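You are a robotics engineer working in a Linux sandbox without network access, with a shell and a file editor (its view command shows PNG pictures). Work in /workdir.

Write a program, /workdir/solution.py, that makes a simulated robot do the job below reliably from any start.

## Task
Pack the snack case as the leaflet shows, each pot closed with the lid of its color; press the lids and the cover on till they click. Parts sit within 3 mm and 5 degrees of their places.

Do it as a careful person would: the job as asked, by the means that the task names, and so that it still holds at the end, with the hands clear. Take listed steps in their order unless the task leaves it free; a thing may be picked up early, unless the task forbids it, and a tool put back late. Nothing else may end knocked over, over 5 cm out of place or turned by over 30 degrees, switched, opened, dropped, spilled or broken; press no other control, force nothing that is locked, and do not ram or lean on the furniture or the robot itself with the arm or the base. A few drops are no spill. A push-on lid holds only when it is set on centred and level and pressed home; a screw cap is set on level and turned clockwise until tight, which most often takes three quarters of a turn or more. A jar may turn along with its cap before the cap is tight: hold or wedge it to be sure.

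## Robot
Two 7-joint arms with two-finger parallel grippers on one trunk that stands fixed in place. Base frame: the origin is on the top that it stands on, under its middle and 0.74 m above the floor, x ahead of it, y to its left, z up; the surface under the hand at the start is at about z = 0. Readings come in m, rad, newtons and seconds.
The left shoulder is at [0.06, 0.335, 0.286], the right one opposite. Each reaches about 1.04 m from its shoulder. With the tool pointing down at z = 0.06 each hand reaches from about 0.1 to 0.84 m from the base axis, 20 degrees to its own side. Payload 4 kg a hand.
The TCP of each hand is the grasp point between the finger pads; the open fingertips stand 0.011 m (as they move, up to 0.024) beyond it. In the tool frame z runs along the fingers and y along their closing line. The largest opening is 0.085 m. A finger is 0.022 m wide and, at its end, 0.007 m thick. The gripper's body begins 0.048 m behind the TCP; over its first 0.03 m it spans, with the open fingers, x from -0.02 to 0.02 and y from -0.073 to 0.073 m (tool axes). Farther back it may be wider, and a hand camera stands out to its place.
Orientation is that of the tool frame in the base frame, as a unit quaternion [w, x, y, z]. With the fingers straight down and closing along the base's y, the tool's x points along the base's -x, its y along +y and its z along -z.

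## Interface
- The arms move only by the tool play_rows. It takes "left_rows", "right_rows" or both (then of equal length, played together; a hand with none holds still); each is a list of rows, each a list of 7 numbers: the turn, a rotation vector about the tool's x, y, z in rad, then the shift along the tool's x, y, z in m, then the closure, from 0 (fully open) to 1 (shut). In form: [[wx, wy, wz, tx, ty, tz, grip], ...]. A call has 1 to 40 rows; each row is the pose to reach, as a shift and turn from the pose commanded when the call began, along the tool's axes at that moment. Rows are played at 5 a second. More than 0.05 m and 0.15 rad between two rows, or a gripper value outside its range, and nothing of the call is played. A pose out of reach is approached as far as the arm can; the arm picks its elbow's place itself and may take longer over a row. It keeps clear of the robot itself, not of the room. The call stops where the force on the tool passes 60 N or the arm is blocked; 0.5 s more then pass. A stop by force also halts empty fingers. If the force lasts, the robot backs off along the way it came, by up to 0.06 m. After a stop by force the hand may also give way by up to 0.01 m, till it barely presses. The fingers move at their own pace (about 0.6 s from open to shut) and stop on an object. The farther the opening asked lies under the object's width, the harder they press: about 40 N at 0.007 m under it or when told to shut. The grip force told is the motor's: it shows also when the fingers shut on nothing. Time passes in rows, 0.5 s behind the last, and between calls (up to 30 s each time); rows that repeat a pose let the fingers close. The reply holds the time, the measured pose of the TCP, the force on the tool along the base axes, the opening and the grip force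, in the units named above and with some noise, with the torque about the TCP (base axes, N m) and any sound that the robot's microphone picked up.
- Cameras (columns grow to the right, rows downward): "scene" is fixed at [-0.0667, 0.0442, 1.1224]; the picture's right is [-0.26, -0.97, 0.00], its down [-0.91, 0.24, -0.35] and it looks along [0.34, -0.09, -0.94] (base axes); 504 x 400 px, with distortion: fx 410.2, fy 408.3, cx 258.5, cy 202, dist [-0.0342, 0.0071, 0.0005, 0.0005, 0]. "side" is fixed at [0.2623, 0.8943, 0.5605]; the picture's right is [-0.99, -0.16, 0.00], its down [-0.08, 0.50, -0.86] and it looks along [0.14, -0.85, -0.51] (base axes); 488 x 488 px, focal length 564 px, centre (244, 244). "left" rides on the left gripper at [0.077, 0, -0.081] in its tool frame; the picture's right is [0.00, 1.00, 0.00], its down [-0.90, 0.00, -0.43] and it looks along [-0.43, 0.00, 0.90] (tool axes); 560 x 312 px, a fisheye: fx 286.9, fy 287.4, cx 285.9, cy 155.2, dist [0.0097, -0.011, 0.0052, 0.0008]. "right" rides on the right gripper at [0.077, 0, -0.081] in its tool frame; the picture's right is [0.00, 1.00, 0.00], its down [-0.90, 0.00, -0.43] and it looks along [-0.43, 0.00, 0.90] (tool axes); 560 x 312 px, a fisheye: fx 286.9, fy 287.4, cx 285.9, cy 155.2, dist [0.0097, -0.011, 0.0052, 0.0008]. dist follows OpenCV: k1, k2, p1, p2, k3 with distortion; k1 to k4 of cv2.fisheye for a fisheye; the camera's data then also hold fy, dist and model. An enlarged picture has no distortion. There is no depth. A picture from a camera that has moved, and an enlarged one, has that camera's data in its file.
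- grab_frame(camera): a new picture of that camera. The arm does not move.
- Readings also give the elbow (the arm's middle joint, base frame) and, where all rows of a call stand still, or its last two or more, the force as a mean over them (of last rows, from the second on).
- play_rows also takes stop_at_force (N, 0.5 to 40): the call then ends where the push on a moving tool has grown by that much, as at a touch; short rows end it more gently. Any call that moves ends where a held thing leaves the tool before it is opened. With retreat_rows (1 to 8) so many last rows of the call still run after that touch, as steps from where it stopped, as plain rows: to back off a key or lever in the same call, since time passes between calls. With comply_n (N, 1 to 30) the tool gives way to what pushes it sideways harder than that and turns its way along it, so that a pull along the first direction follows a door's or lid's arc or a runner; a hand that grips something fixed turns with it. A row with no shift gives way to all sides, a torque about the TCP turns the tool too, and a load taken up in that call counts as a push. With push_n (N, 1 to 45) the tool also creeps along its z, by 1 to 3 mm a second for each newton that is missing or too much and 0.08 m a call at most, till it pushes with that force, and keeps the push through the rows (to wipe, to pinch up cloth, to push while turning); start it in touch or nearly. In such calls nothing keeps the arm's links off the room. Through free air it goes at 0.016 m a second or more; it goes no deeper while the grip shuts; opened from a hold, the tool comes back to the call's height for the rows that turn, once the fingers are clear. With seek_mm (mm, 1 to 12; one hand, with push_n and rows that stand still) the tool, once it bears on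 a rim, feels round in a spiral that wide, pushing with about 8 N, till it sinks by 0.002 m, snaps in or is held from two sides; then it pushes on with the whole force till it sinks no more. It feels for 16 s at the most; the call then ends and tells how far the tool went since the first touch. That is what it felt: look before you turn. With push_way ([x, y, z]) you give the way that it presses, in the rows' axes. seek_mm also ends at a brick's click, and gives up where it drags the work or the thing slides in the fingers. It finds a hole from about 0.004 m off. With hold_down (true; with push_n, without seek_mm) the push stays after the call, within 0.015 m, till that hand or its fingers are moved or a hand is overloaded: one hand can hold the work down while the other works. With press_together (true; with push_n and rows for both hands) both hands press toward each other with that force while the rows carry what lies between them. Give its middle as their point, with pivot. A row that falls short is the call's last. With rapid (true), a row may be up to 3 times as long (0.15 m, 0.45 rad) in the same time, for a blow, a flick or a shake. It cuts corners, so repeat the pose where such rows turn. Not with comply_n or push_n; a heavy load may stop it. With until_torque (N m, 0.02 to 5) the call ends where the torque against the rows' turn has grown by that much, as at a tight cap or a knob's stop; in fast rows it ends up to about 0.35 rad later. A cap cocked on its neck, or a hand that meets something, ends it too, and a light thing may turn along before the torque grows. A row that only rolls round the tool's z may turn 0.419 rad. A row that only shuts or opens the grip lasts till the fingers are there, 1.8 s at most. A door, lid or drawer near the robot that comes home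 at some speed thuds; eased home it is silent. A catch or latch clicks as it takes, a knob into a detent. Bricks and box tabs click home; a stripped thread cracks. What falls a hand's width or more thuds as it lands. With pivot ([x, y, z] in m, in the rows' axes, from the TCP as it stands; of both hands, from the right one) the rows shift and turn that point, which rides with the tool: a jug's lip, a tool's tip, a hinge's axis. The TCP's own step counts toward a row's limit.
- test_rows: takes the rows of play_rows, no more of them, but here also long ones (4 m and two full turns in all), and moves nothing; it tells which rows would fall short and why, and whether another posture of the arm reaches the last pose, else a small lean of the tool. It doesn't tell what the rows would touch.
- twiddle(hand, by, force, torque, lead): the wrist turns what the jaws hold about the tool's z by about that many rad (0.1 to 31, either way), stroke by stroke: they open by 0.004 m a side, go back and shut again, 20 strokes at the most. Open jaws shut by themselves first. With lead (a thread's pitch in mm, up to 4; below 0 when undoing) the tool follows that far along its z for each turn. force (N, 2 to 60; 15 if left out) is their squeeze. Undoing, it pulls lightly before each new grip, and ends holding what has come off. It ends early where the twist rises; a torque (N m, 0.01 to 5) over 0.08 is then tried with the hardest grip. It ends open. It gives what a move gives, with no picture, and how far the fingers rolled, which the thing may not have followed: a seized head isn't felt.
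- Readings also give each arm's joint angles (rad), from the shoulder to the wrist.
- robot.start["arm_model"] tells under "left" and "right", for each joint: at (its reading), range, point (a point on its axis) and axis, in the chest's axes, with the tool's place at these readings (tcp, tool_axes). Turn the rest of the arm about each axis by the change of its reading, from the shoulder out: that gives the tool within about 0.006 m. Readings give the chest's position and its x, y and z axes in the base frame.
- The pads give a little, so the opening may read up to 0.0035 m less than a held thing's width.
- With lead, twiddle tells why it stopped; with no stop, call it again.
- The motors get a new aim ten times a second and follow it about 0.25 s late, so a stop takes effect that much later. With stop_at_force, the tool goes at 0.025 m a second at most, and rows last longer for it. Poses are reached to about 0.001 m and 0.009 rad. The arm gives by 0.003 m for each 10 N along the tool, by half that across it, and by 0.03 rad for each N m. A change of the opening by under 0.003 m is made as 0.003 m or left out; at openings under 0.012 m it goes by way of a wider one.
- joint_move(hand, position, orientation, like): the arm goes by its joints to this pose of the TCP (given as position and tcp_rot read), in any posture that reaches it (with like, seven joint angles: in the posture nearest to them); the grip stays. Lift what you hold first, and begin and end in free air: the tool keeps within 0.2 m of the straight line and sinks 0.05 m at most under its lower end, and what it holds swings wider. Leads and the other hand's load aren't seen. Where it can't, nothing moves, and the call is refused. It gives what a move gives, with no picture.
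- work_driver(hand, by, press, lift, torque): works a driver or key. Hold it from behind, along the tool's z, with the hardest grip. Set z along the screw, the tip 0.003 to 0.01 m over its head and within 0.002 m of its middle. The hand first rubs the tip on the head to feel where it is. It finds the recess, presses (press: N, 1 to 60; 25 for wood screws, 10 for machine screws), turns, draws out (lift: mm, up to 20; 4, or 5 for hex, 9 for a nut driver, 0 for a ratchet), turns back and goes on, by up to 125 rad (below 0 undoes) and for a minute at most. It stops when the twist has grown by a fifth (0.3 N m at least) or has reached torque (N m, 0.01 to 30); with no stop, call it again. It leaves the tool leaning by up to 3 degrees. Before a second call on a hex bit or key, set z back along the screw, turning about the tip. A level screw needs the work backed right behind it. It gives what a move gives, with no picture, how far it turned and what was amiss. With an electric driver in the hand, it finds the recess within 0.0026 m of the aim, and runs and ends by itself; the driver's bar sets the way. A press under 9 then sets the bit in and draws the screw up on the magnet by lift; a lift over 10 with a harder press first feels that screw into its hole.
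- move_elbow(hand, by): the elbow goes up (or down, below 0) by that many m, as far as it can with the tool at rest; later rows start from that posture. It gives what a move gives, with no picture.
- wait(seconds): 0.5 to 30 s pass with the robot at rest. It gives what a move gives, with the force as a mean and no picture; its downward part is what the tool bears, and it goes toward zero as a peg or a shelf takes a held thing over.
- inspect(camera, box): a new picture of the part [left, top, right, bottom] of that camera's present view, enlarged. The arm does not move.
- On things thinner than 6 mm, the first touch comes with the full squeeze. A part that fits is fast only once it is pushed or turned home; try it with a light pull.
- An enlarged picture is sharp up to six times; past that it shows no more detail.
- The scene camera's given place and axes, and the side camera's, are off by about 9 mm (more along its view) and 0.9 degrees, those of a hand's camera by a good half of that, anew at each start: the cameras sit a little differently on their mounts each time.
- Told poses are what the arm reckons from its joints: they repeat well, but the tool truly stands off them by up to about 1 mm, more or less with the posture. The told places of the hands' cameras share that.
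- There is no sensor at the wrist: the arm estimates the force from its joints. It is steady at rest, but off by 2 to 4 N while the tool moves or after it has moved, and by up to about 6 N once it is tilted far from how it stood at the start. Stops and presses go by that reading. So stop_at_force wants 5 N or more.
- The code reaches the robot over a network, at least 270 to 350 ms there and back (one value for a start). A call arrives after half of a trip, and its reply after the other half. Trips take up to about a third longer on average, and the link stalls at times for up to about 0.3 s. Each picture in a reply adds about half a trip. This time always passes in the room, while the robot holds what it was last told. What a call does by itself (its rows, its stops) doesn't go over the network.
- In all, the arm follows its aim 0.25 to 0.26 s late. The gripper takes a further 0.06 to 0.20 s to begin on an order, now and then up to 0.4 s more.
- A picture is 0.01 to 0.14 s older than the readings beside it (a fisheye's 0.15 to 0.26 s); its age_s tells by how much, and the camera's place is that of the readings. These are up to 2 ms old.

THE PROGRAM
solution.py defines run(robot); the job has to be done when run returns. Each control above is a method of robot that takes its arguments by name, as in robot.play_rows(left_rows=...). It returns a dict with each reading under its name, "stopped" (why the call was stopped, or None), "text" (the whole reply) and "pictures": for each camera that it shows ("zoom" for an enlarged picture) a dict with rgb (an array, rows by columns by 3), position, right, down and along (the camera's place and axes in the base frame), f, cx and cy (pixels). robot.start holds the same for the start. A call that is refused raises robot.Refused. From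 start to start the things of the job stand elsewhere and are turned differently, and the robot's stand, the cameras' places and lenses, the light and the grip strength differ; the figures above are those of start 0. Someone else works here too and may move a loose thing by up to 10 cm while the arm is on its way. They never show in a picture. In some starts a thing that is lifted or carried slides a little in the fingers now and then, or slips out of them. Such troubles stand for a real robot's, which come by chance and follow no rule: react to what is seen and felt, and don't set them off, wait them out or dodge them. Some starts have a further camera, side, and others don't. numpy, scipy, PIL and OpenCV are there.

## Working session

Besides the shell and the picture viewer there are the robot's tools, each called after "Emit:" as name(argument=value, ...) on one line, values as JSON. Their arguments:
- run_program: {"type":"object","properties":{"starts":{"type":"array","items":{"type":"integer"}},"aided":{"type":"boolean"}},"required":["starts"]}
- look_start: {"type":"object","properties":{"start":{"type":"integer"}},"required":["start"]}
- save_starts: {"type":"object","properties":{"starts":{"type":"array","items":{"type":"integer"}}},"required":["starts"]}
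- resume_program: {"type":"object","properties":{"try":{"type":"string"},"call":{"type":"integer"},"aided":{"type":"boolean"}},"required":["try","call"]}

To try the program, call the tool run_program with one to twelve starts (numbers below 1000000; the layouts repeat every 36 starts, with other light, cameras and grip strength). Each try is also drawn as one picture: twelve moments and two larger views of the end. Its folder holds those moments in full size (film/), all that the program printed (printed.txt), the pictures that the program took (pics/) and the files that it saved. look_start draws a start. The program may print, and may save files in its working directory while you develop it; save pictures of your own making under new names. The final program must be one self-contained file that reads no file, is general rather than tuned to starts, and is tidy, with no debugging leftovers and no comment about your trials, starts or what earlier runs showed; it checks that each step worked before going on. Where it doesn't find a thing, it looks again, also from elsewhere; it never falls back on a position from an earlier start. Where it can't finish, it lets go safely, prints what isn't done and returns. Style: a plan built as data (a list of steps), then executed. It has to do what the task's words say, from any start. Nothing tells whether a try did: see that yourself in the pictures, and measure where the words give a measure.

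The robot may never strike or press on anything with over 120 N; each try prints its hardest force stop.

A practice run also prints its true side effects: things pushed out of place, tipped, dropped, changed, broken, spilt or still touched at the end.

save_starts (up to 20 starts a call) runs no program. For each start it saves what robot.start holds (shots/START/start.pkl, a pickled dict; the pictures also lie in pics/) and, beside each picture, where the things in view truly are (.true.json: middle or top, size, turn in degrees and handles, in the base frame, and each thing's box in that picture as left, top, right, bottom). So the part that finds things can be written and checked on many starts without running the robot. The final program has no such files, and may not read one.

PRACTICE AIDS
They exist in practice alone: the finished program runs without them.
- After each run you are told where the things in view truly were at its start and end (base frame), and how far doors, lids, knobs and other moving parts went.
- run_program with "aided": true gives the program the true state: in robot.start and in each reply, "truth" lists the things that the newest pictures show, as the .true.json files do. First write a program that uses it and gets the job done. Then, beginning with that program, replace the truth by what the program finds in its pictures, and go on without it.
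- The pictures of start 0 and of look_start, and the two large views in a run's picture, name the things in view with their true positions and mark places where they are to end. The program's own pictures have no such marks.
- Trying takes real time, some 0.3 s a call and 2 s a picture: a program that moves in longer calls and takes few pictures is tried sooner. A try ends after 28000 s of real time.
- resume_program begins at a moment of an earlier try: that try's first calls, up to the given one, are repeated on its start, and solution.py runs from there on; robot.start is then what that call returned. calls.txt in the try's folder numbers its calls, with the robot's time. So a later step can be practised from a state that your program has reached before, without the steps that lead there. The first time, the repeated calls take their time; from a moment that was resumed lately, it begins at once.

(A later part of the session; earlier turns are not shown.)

```bash
cd /workdir && ls && wc -l src/*.py && cat src/a_base.py src/b_vision.py
```

```text
__pycache__
dev
pics
runs
shots
solution.py
src
start0
  166 src/a_base.py
  447 src/b_vision.py
  316 src/c_arm.py
  106 src/d_grasp.py
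  208 src/e_scene.py
  385 src/f_job.py
 1628 total
"""Pack the snack case as its leaflet shows.

The plan is a list of steps.  For each step a part is found by its colours, measured
by fitting its outline in the hand cameras, gripped, measured again in the fingers,
set into its seat by feel, and checked in a last picture.

Poses are 4 x 4 matrices in the base frame.  A thing's origin is the middle of its
underside, with x along its long side.  Lengths are in metres, angles in radians.
"""
import contextlib
import functools
import itertools
import math
from dataclasses import dataclass

import cv2
import numpy as np
from scipy import ndimage
from scipy.spatial.transform import Rotation

# ---------------------------------------------------------------------------------
# The things and the plan
# ---------------------------------------------------------------------------------


@dataclass(frozen=True)
class Thing:
    name: str
    kind: str
    size: tuple
    colour: str
    rounding: float = 0.0   # of its edges


CASE = Thing("snack case", "case", (0.246, 0.166, 0.056), "teal", 0.001)
TRAYS = [Thing("snack tray", "tray", (0.28, 0.28, 0.012), "white", 0.002),
         Thing("divider tray", "tray", (0.28, 0.32, 0.012), "white", 0.002)]
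LEAFLET = Thing("leaflet", "leaflet", (0.42, 0.193, 0.265), "white")
COVER = Thing("cover", "cover", (0.253, 0.173, 0.030), "teal", 0.003)
LONG_DIVIDER = Thing("long divider", "divider", (0.238, 0.003, 0.042), "orange")
SHORT_DIVIDERS = [Thing(f"{order} short divider", "divider", (0.158, 0.003, 0.042), "orange")
                  for order in ("first", "second")]
POTS = {colour: Thing(f"{colour} pot", "pot", (0.042, 0.042, 0.036), colour)
        for colour in ("blue", "yellow", "red")}
LIDS = {colour: Thing(f"{colour} lid", "lid", (0.049, 0.049, 0.011), colour) for colour in POTS}
OAT_BITE = Thing("oat bite pack", "pack", (0.054, 0.030, 0.020), "brown", 0.0025)
CRACKERS = Thing("cracker pack", "pack", (0.046, 0.042, 0.030), "green", 0.0025)
RAISINS = Thing("raisin box", "pack", (0.050, 0.036, 0.022), "purple", 0.0006)
DIVIDERS = [LONG_DIVIDER, *SHORT_DIVIDERS]
SMALL_THINGS = [*POTS.values(), *LIDS.values(), OAT_BITE, CRACKERS, RAISINS]

WALL = 0.003
FLOOR = 0.006        # inside of the case
TRAY_FLOOR = 0.005
RACK_FLOOR = 0.009
CELL = 0.08         # from one short divider to the other
COLUMN, ROW = 0.0804, 0.0404    # from the middle of the case to the middles of the cells
LID_SEAT = 0.029     # underside of a closed lid over the underside of its pot
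COVER_SEAT = 0.048   # underside of the closed cover over the underside of the case
LOOSE = 0.002        # a lid or the cover lies this much higher before it clicks
HANDLE = (0.060, 0.016, 0.018)


@dataclass(frozen=True)
class Step:
    """Put a thing on its support: x runs to the robot's right, y away from the label."""
    thing: Thing
    support: Thing
    seat: tuple
    turn: float = 0.0
    clicks: bool = False


PLAN = [
    Step(LONG_DIVIDER, CASE, (0, 0, FLOOR)),
    Step(SHORT_DIVIDERS[0], CASE, (-CELL / 2, 0, FLOOR), math.pi / 2),
    Step(SHORT_DIVIDERS[1], CASE, (CELL / 2, 0, FLOOR), math.pi / 2),
    Step(POTS["blue"], CASE, (COLUMN, ROW, FLOOR)),
    Step(POTS["yellow"], CASE, (0, -ROW, FLOOR)),
    Step(POTS["red"], CASE, (-COLUMN, ROW, FLOOR)),
    Step(LIDS["blue"], POTS["blue"], (0, 0, LID_SEAT), clicks=True),
    Step(LIDS["yellow"], POTS["yellow"], (0, 0, LID_SEAT), clicks=True),
    Step(LIDS["red"], POTS["red"], (0, 0, LID_SEAT), clicks=True),
    Step(OAT_BITE, CASE, (COLUMN, -ROW, FLOOR)),
    Step(CRACKERS, CASE, (0, ROW, FLOOR)),
    Step(RAISINS, CASE, (-COLUMN, -ROW, FLOOR)),
    Step(COVER, CASE, (0, 0, COVER_SEAT), clicks=True),
]


class Setback(Exception):
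    """A move or a check went wrong; the step may be tried again."""


# ---------------------------------------------------------------------------------
# Poses
# ---------------------------------------------------------------------------------

UP = np.array([0.0, 0.0, 1.0])


def pose(position=(0, 0, 0), turn=(0, 0, 0)):
    """A pose from a position and a rotation vector."""
    matrix = np.eye(4)
    matrix[:3, :3] = cv2.Rodrigues(np.asarray(turn, float))[0]
    matrix[:3, 3] = position
    return matrix


def upright(position, yaw=0.0):
    return pose(position, (0, 0, yaw))


def tool_pose(position, yaw=0.0, lean=0.0):
    """Fingers down, the camera trailing the heading `yaw`; a lean over 0 raises the camera."""
    return upright(position, yaw) @ pose(turn=(0, math.pi + lean, 0))


def tool_angles(tool):
    """The yaw and lean of a tool pose."""
    return math.atan2(-tool[0, 1], tool[1, 1]), math.atan2(tool[2, 0], -tool[2, 2])


def shifted(matrix, shift):
    return pose(shift) @ matrix


def inverse(matrix):
    return np.linalg.inv(matrix)


def apply(matrix, points):
    """Points moved by a pose, or by each of a stack of poses."""
    return np.asarray(points) @ np.swapaxes(matrix[..., :3, :3], -1, -2) + matrix[..., None, :3, 3]


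def yaw_of(matrix):
    return math.atan2(matrix[1, 0], matrix[0, 0])


def tilt_of(matrix):
    return math.acos(np.clip(matrix[2, 2], -1, 1))


def turn_of(matrix):
    return Rotation.from_matrix(matrix[:3, :3]).as_rotvec()


def wrap(angle, period=2 * math.pi):
    return (angle + period / 2) % period - period / 2


def distance(one, other):
    """The level distance between two poses."""
    return float(np.linalg.norm(one[:2, 3] - other[:2, 3]))


def same_pose(one, other, shift, turn):
    between = inverse(one) @ other
    return np.linalg.norm(between[:3, 3]) < shift and np.linalg.norm(turn_of(between)) < turn


def unit(vectors):
    return vectors / np.maximum(np.linalg.norm(vectors, axis=-1, keepdims=True), 1e-12)


# ---------------------------------------------------------------------------------
# Pictures
# ---------------------------------------------------------------------------------

# hue and its half range in degrees, least saturation
COLOURS = {"teal": (176, 20, 0.20), "orange": (27, 12, 0.50), "red": (0, 14, 0.30),
           "yellow": (51, 11, 0.36), "blue": (215, 17, 0.20), "purple": (285, 30, 0.18),
           "brown": (23, 9, 0.42), "green": (100, 36, 0.12)}
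WHITE_LEVEL = 0.72


def ramp(values, edge, width):
    """Rises from 0 to 1 around an edge."""
    return np.clip((values - edge) / width + 0.5, 0, 1)


def likeness(rgb, colour):
    """How much each pixel of a white-balanced picture is of a colour, from 0 to 1."""
    hue, saturation, value = np.moveaxis(cv2.cvtColor(rgb, cv2.COLOR_RGB2HSV), -1, 0)
    if colour == "white":
        return ramp(-saturation, -0.13, 0.06) * ramp(value, 0.42, 0.15)
    middle, half_range, least = COLOURS[colour]
    return (ramp(-np.abs(wrap(hue - middle, 360)), -half_range, half_range / 2)
            * ramp(saturation, least, 0.12) * ramp(value, 0.11, 0.06))


def white_balance(pictures):
    """The gains that make the pale, bright things in a camera's pictures white."""
    pixels = np.vstack([picture["rgb"][::3, ::3].reshape(-1, 3) for picture in pictures]) / 255
    paleness = pixels.min(1) / np.maximum(pixels.max(1), 1e-3)
    bright = pixels.min(1) > np.quantile(pixels.min(1), 0.8)
    return WHITE_LEVEL / np.median(pixels[bright & (paleness >= np.median(paleness[bright]))], axis=0)


def camera_pose(picture):
    axes = np.transpose([picture[key] for key in ("right", "down", "along", "position")])
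    return np.vstack([axes, [0, 0, 0, 1]])


class View:
    """A hand camera's picture, with the blocks (pose, half sizes) that stood in its sight."""

    def __init__(self, picture, mount, gains, blocks):
        self.camera = camera_pose(picture) @ mount
        self.focal = np.array([picture["f"], picture.get("fy", picture["f"])])
        self.centre = np.array([picture["cx"], picture["cy"]]) - 0.5
        self.fisheye = picture["dist"] if picture.get("model") == "fisheye" else None
        self.rgb = np.float32(np.minimum(picture["rgb"] * gains / 255, 1))
        self.blocks = blocks

    @property
    def eye(self):
        return self.camera[:3, 3]

    def project(self, points):
        rays = (points - self.eye) @ self.camera[:3, :3]
        if self.fisheye is None:
            return rays[..., :2] / np.maximum(rays[..., 2:], 1e-6) * self.focal + self.centre
        angle = np.minimum(np.arctan2(np.linalg.norm(rays[..., :2], axis=-1), rays[..., 2]), 1.4)
        radius = angle * np.polyval([*self.fisheye[::-1], 1], angle ** 2)
        return unit(rays[..., :2]) * radius[..., None] * self.focal + self.centre

    def colours(self, points):
        """The colours at which a grid of points is seen."""
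        return cv2.remap(self.rgb, np.float32(self.project(points)), None, cv2.INTER_LINEAR,
                         borderMode=cv2.BORDER_REPLICATE)

    def sees(self, points, blocks=()):
        """Which points lie in the picture with no block before them."""
        pixels = self.project(points)
        seen = np.all((pixels > 4) & (pixels < np.array(self.rgb.shape[1::-1]) - 5), axis=-1)
        for where, half in [*self.blocks, *blocks]:
            eye = (self.eye - where[:3, 3]) @ where[:3, :3]
            rays = (points[seen] - self.eye) @ where[:3, :3] + 1e-12
            sides = np.array([(-half - eye) / rays, (half - eye) / rays])
            enter, leave = sides.min(0).max(-1), sides.max(0).min(-1)
            seen[seen] = (enter > leave) | (leave < 0) | (enter > 0.985)
        return seen


def finger_blocks(tool, opening):
    """The fingers and their links."""
    inner, tip = opening / 2, tip_reach(opening)
    links = [((inner + 0.007, tip), (inner + 0.007, tip - 0.04), 0.012, 0.0075),
             ((inner + 0.006, tip - 0.038), (0.075, -0.076), 0.013, 0.009),
             ((inner + 0.007, tip - 0.04), (0.014, -0.08), 0.019, 0.007)]
    blocks = []
    for (start, end, half_x, half_y), side in itertools.product(links, (-1, 1)):
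        start, end = (np.array([0, side * y, z]) for y, z in (start, end))
        where = pose((start + end) / 2, (-math.atan2(*(end - start)[1:]), 0, 0))
        blocks.append((tool @ where, np.array([half_x, half_y, np.linalg.norm(end - start) / 2])))
    return blocks


def body_blocks(tool):
    """A hand's body and its camera."""
    return [(tool @ pose((0, 0, -0.19)), np.array([0.045, 0.045, 0.14])),
            (tool @ pose((0.07, 0, -0.12)), np.array([0.035, 0.05, 0.05]))]


def parts_of(thing):
    """The boxes that a thing is made of: the middle and the half sizes of each."""
    half_x, half_y, half_z = np.array(thing.size) / 2
    if thing.kind in ("case", "tray"):
        wall = WALL / 2 if thing.kind == "case" else WALL
        return [part for side in (-1, 1) for part in (
            ((0, side * (half_y - wall), half_z), (half_x, wall, half_z)),
            ((side * (half_x - wall), 0, half_z), (wall, half_y, half_z)))]
    if thing.kind == "cover":
        return [((0, 0, 2 * half_z - HANDLE[2] / 2), np.array(HANDLE) / 2)]
    return [((0, 0, half_z), (half_x, half_y, half_z))]


def blocks_of(thing, where):
    """What hides other things; the cover is clear but for its handle."""
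    if thing.kind == "leaflet":
        return [(where @ pose((0, 0, thing.size[2] / 2), (math.atan2(*thing.size[:0:-1]), 0, 0)),
                 np.array([thing.size[0], math.hypot(*thing.size[1:]), 0.004]) / 2)]
    if thing.kind in ("pot", "lid"):
        half = np.array(thing.size) / 2 * (0.93, 0.4, 1)
        return [(where @ upright((0, 0, half[2]), turn), half) for turn in np.arange(4) * math.pi / 4]
    return [(where @ pose(middle), np.array(half)) for middle, half in parts_of(thing)]


# ---------------------------------------------------------------------------------
# Outlines
# ---------------------------------------------------------------------------------

# Round things by their sections (radius, height), and the inner edges of their rims.
SECTIONS = {"pot": [(0, 0), (0.019, 0), (0.0211, 0.036), (0, 0.036)],
            "lid": [(0, 0), (0.0245, 0), (0.0246, 0.0101), (0.0232, 0.011), (0, 0.011)]}
INNER_RIMS = {"pot": (0.0194, 0.036, 1), "lid": (0.0215, 0, -1)}
CASE_CORNER = 0.008
GRAZING = 0.3   # glossy faces seen at a flatter angle mirror what lies behind them


def box_edges(where, half, rounding, margin=0.0):
    """Points along a box's edges, each with its tangent and the normals of its two faces."""
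    for axis, *signs in itertools.product(range(3), (-1, 1), (-1, 1)):
        tangent, *normals = np.roll(np.eye(3), -axis, axis=0) * np.array([1, *signs])[:, None]
        span = half[axis] - 2 * rounding - margin
        count = int(np.clip(span / 0.001, 1, 30 + 60 * span))
        for share in (2 * np.arange(count) + 1) / count - 1:
            point = sum(normals) * (half - rounding) + share * span * tangent
            yield [apply(where, [point])[0], *(np.array([tangent, *normals]) @ where[:3, :3].T)]


@functools.lru_cache(maxsize=None)
def edges_of(thing):
    """Points on a thing's edges, their tangents, and the normals of the faces that meet there."""
    half = np.array(thing.size) / 2
    edges = []
    if thing.kind in SECTIONS:
        section = np.array([(radius, 0, height) for radius, height in SECTIONS[thing.kind]])
        normals = unit(np.cross((0, 1, 0), np.diff(section, axis=0)))
        radius, height, facing = INNER_RIMS[thing.kind]
        corners = [*zip(section[1:-1], normals[:-1], normals[1:]), ((radius, 0, height), facing * UP, facing * UP)]
        for (point, one, other), turn in itertools.product(corners, np.arange(48) * math.pi / 24):
            edges.append(apply(upright((0, 0, 0), turn), [point, (0, 1, 0), one, other]))
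    elif thing.kind == "case":
        rim = [(point, tangent, one + other - UP) for point, tangent, one, other
               in box_edges(pose(UP * half[2]), half, thing.rounding, CASE_CORNER) if (one + other)[2] > 0]
        edges = [[point, tangent, UP, out] for point, tangent, out in rim]
        edges += [[point - out * (WALL - 2 * thing.rounding), tangent, UP, -out] for point, tangent, out in rim]
    elif thing.kind == "tray":
        edges = list(box_edges(pose(UP * half[2]), half, thing.rounding))
    else:
        edges = list(box_edges(*blocks_of(thing, np.eye(4))[0], thing.rounding))
    return np.swapaxes(edges, 0, 1)


def outline(thing, where, eye):
    """The edge points that face the eye, their tangents and outward ways, which of them are on
    the contour, and on which side a top face lies (1 outward, -1 inward, 0 on neither)."""
    points, *ways = edges_of(thing)
    points = apply(where, points)
    tangents, one, other = np.array(ways) @ where[:3, :3].T
    rays = unit(points - eye)
    facing = np.array([-np.sum(normals * rays, axis=1) for normals in (one, other)])
    contour = facing.min(0) < 0
    outward = unit(np.cross(tangents, rays))
    outward *= np.where(np.sum(outward * (one + other), axis=1) < 0, -1, 1)[:, None]
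    points = points + thing.rounding * np.where(contour[:, None], outward, unit(one + other))
    shown = (facing.max(0) > GRAZING) & (np.abs(np.sum(tangents * rays, axis=1)) < 0.95)
    if thing is CASE:   # its rim is a smooth bead without creases
        shown &= contour
    top = np.maximum(one[:, 2], other[:, 2]) > 0.9
    top_side = top * np.sign(-np.sum(outward * np.where(one[:, 2:] > other[:, 2:], other, one), axis=1))
    return [table[shown] for table in (points, tangents, outward, contour, top_side)]


@dataclass
class Trace:
    """The edges that pictures show across the points of an outline."""
    points: np.ndarray
    outward: np.ndarray
    pixel: np.ndarray       # the size of a pixel at each point
    offsets: np.ndarray     # of the likeliest edges, for each point
    weights: np.ndarray

    def slopes(self, pivot):
        """How far each point moves outward for a shift and a turn about the pivot."""
        return np.c_[self.outward, np.cross(self.points - pivot, self.outward)]

    def match(self, moves, width):
        """The offset of the edge that suits each point once it has moved, and how well."""
        widths = np.maximum(width, self.pixel)[:, None]
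        suits = self.weights * np.exp(-0.5 * ((self.offsets - moves[:, None]) / widths) ** 2)
        best = suits.argmax(1)[:, None]
        return np.take_along_axis(self.offsets, best, 1)[:, 0], suits.max(1)

    def certainty(self, suits, width):
        """The weights of matches; neighbours share their errors, so each counts for little."""
        return 0.2 * suits / (0.0002 ** 2 + (self.pixel / 2) ** 2 + (width / 4) ** 2)


def trace(view, thing, where, reach, blocks=()):
    """Look for edges within `reach` of a thing's outline."""
    tables = outline(thing, where, view.eye)
    seen = view.sees(tables[0], blocks)
    if seen.sum() < 6:
        return None
    points, tangents, outward, contour, top_side = (table[seen] for table in tables)
    pixel = np.linalg.norm(points - view.eye, axis=1) / view.focal[0]
    step = np.maximum(pixel, reach / 30)
    count = math.ceil(reach / np.median(step)) + 5
    offsets = step[:, None] * np.arange(-count, count + 1)
    lines = points[:, None] + offsets[..., None] * outward[:, None]
    rgb = sum(view.colours(lines + (tap * pixel[:, None] * tangents)[:, None]) for tap in (-1.5, 0, 1.5)) / 3
    lab = cv2.cvtColor(rgb, cv2.COLOR_RGB2Lab)
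    contrast = np.linalg.norm(lab[:, 2:] - lab[:, :-2], axis=-1)
    before, middle, after = contrast[:, 1:-3], contrast[:, 2:-2], contrast[:, 3:-1]
    peak = (middle > before) & (middle >= after)
    offsets = offsets[:, 3:-3] + step[:, None] * (after - before) / np.maximum(2 * (2 * middle - before - after), 1e-6)
    own = likeness(rgb, thing.colour)
    inside, outside = np.maximum(own[:, :-6], own[:, 1:-5]), np.minimum(own[:, 5:-1], own[:, 6:])
    if thing.kind == "pack":
        kinship = np.where(contour[:, None], 0.7 - 0.5 * outside, 0.4)
    else:
        kinship = 0.35 + contour[:, None] * (0.65 * inside * (1 - outside) - 0.25 * outside * (1 - inside))
    if thing.kind in ("case", "divider"):   # their narrow tops catch the light
        lighter = np.tanh((lab[:, 4:-2, 0] - lab[:, 2:-4, 0]) / 3) * top_side[:, None]
        kinship = np.maximum(kinship + 0.25 * lighter * (1 - inside * (1 - outside)), 0.05)
    weights = peak * kinship * middle ** 2 / (middle ** 2 + 5.0 ** 2)
    best = np.argsort(-weights, axis=1)[:, :6]
    return Trace(points, outward, pixel, *(np.take_along_axis(table, best, 1) for table in (offsets, weights)))


def joined(traces):
    traces = [vars(one).values() for one in traces if one is not None]
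    return Trace(*map(np.concatenate, zip(*traces))) if traces else None


# ---------------------------------------------------------------------------------
# Fitting
# ---------------------------------------------------------------------------------


@dataclass
class Sighting:
    where: np.ndarray
    score: float    # the share of the outline that the pictures bear out
    points: int     # of the outline that were in sight


def middle_of(thing, where):
    return apply(where, [UP * thing.size[2] / 2])[0]


def best_on_grid(edges, slopes, reach):
    """The amounts (-1 to 1) of the free motions that bring most points onto an edge."""
    step = max(reach / 9, 0.0008)
    counts = np.minimum(np.abs(slopes).max(0) / step, 9).round().astype(int)
    grid = np.array(list(itertools.product(*[np.arange(-count, count + 1) / max(count, 1) for count in counts])))
    moves = np.arange(-40, 41) * step / 2
    table = np.array([edges.match(np.full(len(slopes), move), step * 0.8)[1] for move in moves])
    places = np.clip(np.rint(grid @ slopes.T / step * 2).astype(int) + 40, 0, 80)
    scores = table[places, np.arange(len(slopes))].mean(1)
    return grid[np.argmax(scores - 0.015 * np.sum(grid ** 2, axis=1))]


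def fit(thing, views, guess, spread, blocks=(), axes=np.eye(3), riders=()):
    """Fit a thing's outline to views, shifting and turning it about `axes` by about `spread` at most."""
    spread = np.array(spread, float)
    motions = (np.kron(np.eye(2), axes) * spread)[:, spread > 0]
    pivot = middle_of(thing, guess)
    widest = spread[:3].max() + spread[3:].max() * max(thing.size) / 2
    amounts, where = np.zeros(motions.shape[1]), guess
    for stage, reach in enumerate((widest + 0.002, 0.002 + widest / 5, 0.002)):
        edges = joined(trace(view, part, where @ place, reach, blocks)
                       for view in views for part, place in [(thing, np.eye(4)), *riders])
        if edges is None:
            return Sighting(guess, 0.0, 0)
        slopes = edges.slopes(middle_of(thing, where)) @ motions
        change = best_on_grid(edges, slopes, reach) if stage == 0 else np.zeros_like(amounts)
        for width in np.array([1.0, 0.8, 0.6, 0.5]) * max(reach / 6, 0.0008):
            offsets, suits = edges.match(slopes @ change, width)
            weighted = slopes.T * edges.certainty(suits, width)
            change = np.linalg.solve(weighted @ slopes + np.eye(len(change)), weighted @ offsets - amounts)
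        amounts = amounts + change
        motion = motions @ amounts
        where = pose(pivot + motion[:3], motion[3:]) @ shifted(guess, -pivot)
    suits = edges.match(slopes @ change, 0.0006)[1]
    thirds = np.digitize(apply(inverse(where), edges.points)[:, 0] / thing.size[0], (-1 / 6, 1 / 6))
    weakest = min([suits[thirds == third].mean() for third in range(3) if np.sum(thirds == third) > 12] + [1])
    return Sighting(where, (suits.mean() + min(weakest, suits.mean())) / 2, len(suits))


def refit(thing, view, guess, spread, blocks, axes=np.eye(3), riders=()):
    """Fit a thing close to where it is expected, unless a pose farther off suits clearly better."""
    near = fit(thing, [view], guess, np.array(spread) * min(1, 0.0025 / max(spread[:3])), blocks, axes, riders)
    far = fit(thing, [view], guess, spread, blocks, axes, riders)
    if thing.kind == "pack" and band_contrast(thing, [view], far.where) < band_contrast(thing, [view], near.where) / 2:
        return near
    return far if far.score > near.score + 0.04 else near


def calibrate(views, case):
    """How a camera really sits on its hand, from its views of the case; the views are put right."""
    told = [view.camera for view in views]
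    spread = np.array([0.02, 0.02, 0.1] + [0.005] * 3 + [0.01] * 3)
    amounts, where = np.zeros(9), case
    for width in (0.008, 0.006, 0.004, 0.003, 0.002, 0.0015, 0.001, 0.0007, 0.0007):
        normal, side = np.diag(spread ** -2.0), -amounts / spread ** 2
        for view in views:
            edges = trace(view, CASE, where, 3 * width)
            if edges is not None:
                offsets, suits = edges.match(np.zeros(len(edges.points)), width)
                slopes = np.c_[edges.slopes(where[:3, 3])[:, [0, 1, 5]],
                               -edges.slopes(view.eye) @ np.kron(np.eye(2), view.camera[:3, :3])]
                weighted = slopes.T * edges.certainty(suits ** 2, width)
                normal, side = normal + weighted @ slopes, side + weighted @ offsets
        amounts = amounts + np.linalg.solve(normal, side)
        where = shifted(case @ upright((0, 0, 0), amounts[2]), (*amounts[:2], 0))
        mount = pose(amounts[3:6], amounts[6:])
        for view, camera in zip(views, told):
            view.camera = camera @ mount
    return mount, where


# ---------------------------------------------------------------------------------
# Finding
# ---------------------------------------------------------------------------------

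MAP_STEP = 0.005
MAP = np.stack(np.meshgrid(np.arange(-0.2, 0.75, MAP_STEP), np.arange(-0.8, 0.8, MAP_STEP), [0.0]), -1)[:, :, 0]


def outside(thing, where, points):
    """How far points lie outside a thing's footprint; below 0 within it."""
    level = upright(where[:3, 3], yaw_of(where))
    return (np.abs(apply(inverse(level), points)[..., :2]) - np.array(thing.size[:2]) / 2).max(-1)


def floor_at(world, point):
    """The height of the table or the tray under a point."""
    return TRAY_FLOOR * any(outside(tray, world[tray], [point])[0] < 0 for tray in TRAYS if tray in world)


def resting_heights(thing, world, point):
    """The heights at which a thing may stand at a point."""
    if thing.kind in ("case", "tray"):
        return [0.0]
    if thing.kind == "divider":
        return [RACK_FLOOR]
    if outside(CASE, world[CASE], [point])[0] < 0:
        return [FLOOR, FLOOR + LID_SEAT + 2 * LOOSE, COVER_SEAT + LOOSE]
    return [floor_at(world, point)]


def blocks_in(world, *but):
    return [block for thing, where in world.items() if thing not in but and thing.kind != "tray"
            for block in blocks_of(thing, where)]


def colour_map(thing, views, world):
    """For each place on the table, how well the views agree that it has a thing's colour."""
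    points = MAP + UP * {"cover": 0.028, "tray": 0.008}.get(thing.kind, 0.7 * thing.size[2] + 0.003)
    blocks = blocks_in(world, thing)
    votes, sight = np.zeros(MAP.shape[:2]), np.full(MAP.shape[:2], 1e-6)
    for view in views:
        weight = view.sees(points, blocks) / np.sum((points - view.eye) ** 2, axis=-1)
        votes += weight * likeness(view.colours(points), thing.colour)
        sight += weight
    for other, where in world.items():
        if thing is COVER and other is CASE:
            votes[outside(other, where, MAP) < 0.06] = 0
        elif other.kind == "divider" and thing.colour in ("brown", "orange"):
            votes[outside(other, where, MAP) < (0.025 if where[2, 3] > FLOOR + 0.001 else 0.004)] = 0
        elif other.kind not in ("case", "cover", "pot") and (other.kind == "tray") == (thing.kind == "tray"):
            votes[outside(other, where, MAP) < 0.008] = 0
    return votes / sight


def colour_spots(thing, views, world, area):
    """The poses within an area of the map where a patch of colour has the thing's shape, the best first."""
    share = colour_map(thing, views, world)
    half = np.maximum(HANDLE[:2] if thing.kind == "cover" else thing.size[:2], 0.012) / 2
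    span = math.ceil((np.linalg.norm(half) + 0.015) / MAP_STEP)
    cells = np.stack(np.meshgrid(*[np.arange(-span, span + 1) * MAP_STEP] * 2, [0.0]), -1)[:, :, 0]
    count = 1 if thing.kind in (*SECTIONS, "pack") else round(half[0] / 0.002)
    yaws = np.arange(count) * math.pi / count - math.pi
    matches = []
    for yaw in yaws:
        beyond = (np.abs(apply(upright((0, 0, 0), -yaw), cells)[..., :2]) - half).max(-1)
        within = ramp(-beyond, 0, MAP_STEP)
        around = (beyond > MAP_STEP) & (beyond < 3 * MAP_STEP)
        matches.append(cv2.filter2D(share, -1, within / within.sum() - 0.5 * around / around.sum(),
                                    borderType=cv2.BORDER_CONSTANT))
    best, turned = np.max(matches, axis=0) * area, yaws[np.argmax(matches, axis=0)]
    peaks = (best == ndimage.maximum_filter(best, 7)) & (best > 0.02)
    order = np.argsort(-best[peaks])[:6 if thing.kind == "pack" else 3]
    return [upright(spot, yaw) for spot, yaw in zip(MAP[peaks][order], turned[peaks][order])]


def band_contrast(pack, views, where):
    """How clearly a pack's top shows its print with the band along -y; below 0 the other way round."""
    strips = np.stack(np.meshgrid(np.linspace(-0.4, 0.4, 9), (-0.42, -0.33, 0.33, 0.42), [1.0]), -1)[:, :, 0]
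    points = apply(where, strips * pack.size)
    shares = [likeness(view.colours(points), pack.colour).reshape(2, -1).mean(1)
              for view in views if view.sees(points).mean() > 0.7]
    band, head = np.mean(shares or [(0, 0)], axis=0)
    return band - head if pack is CRACKERS else head - band


def read_print(pack, views, sighting):
    """Turn a pack's pose so that its band lies along -y; without its print it scores nothing."""
    contrast = band_contrast(pack, views, sighting.where)
    return Sighting(sighting.where @ upright((0, 0, 0), math.pi * (contrast < 0)),
                    sighting.score * ramp(abs(contrast), 0.1, 0.2), sighting.points)


def candidates(thing, views, world, area=True):
    """Upright poses in which the views might show a thing, the best first."""
    blocks = blocks_in(world, thing)
    turns = np.arange(6) * math.pi / 6 if thing.kind == "pack" else [0.0]
    turn_spread = 0 if thing.kind in SECTIONS else 0.3 if thing.kind in ("pack", "cover") else 0.06
    found = []
    for spot, turn in itertools.product(colour_spots(thing, views, world, area), turns):
        place = spot[:3, 3]
        near = sorted((view for view in views if view.sees(place[None] + UP * 0.05, blocks)[0]),
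                      key=lambda view: np.linalg.norm(view.eye - place))[:4]
        for height in resting_heights(thing, world, place):
            sighting = fit(thing, near, spot @ upright(UP * height, turn), (0.02, 0.02, 0, 0, 0, turn_spread), blocks)
            found.append(read_print(thing, near, sighting) if thing.kind == "pack" else sighting)
    return sorted(found, key=lambda sighting: -sighting.score)
```

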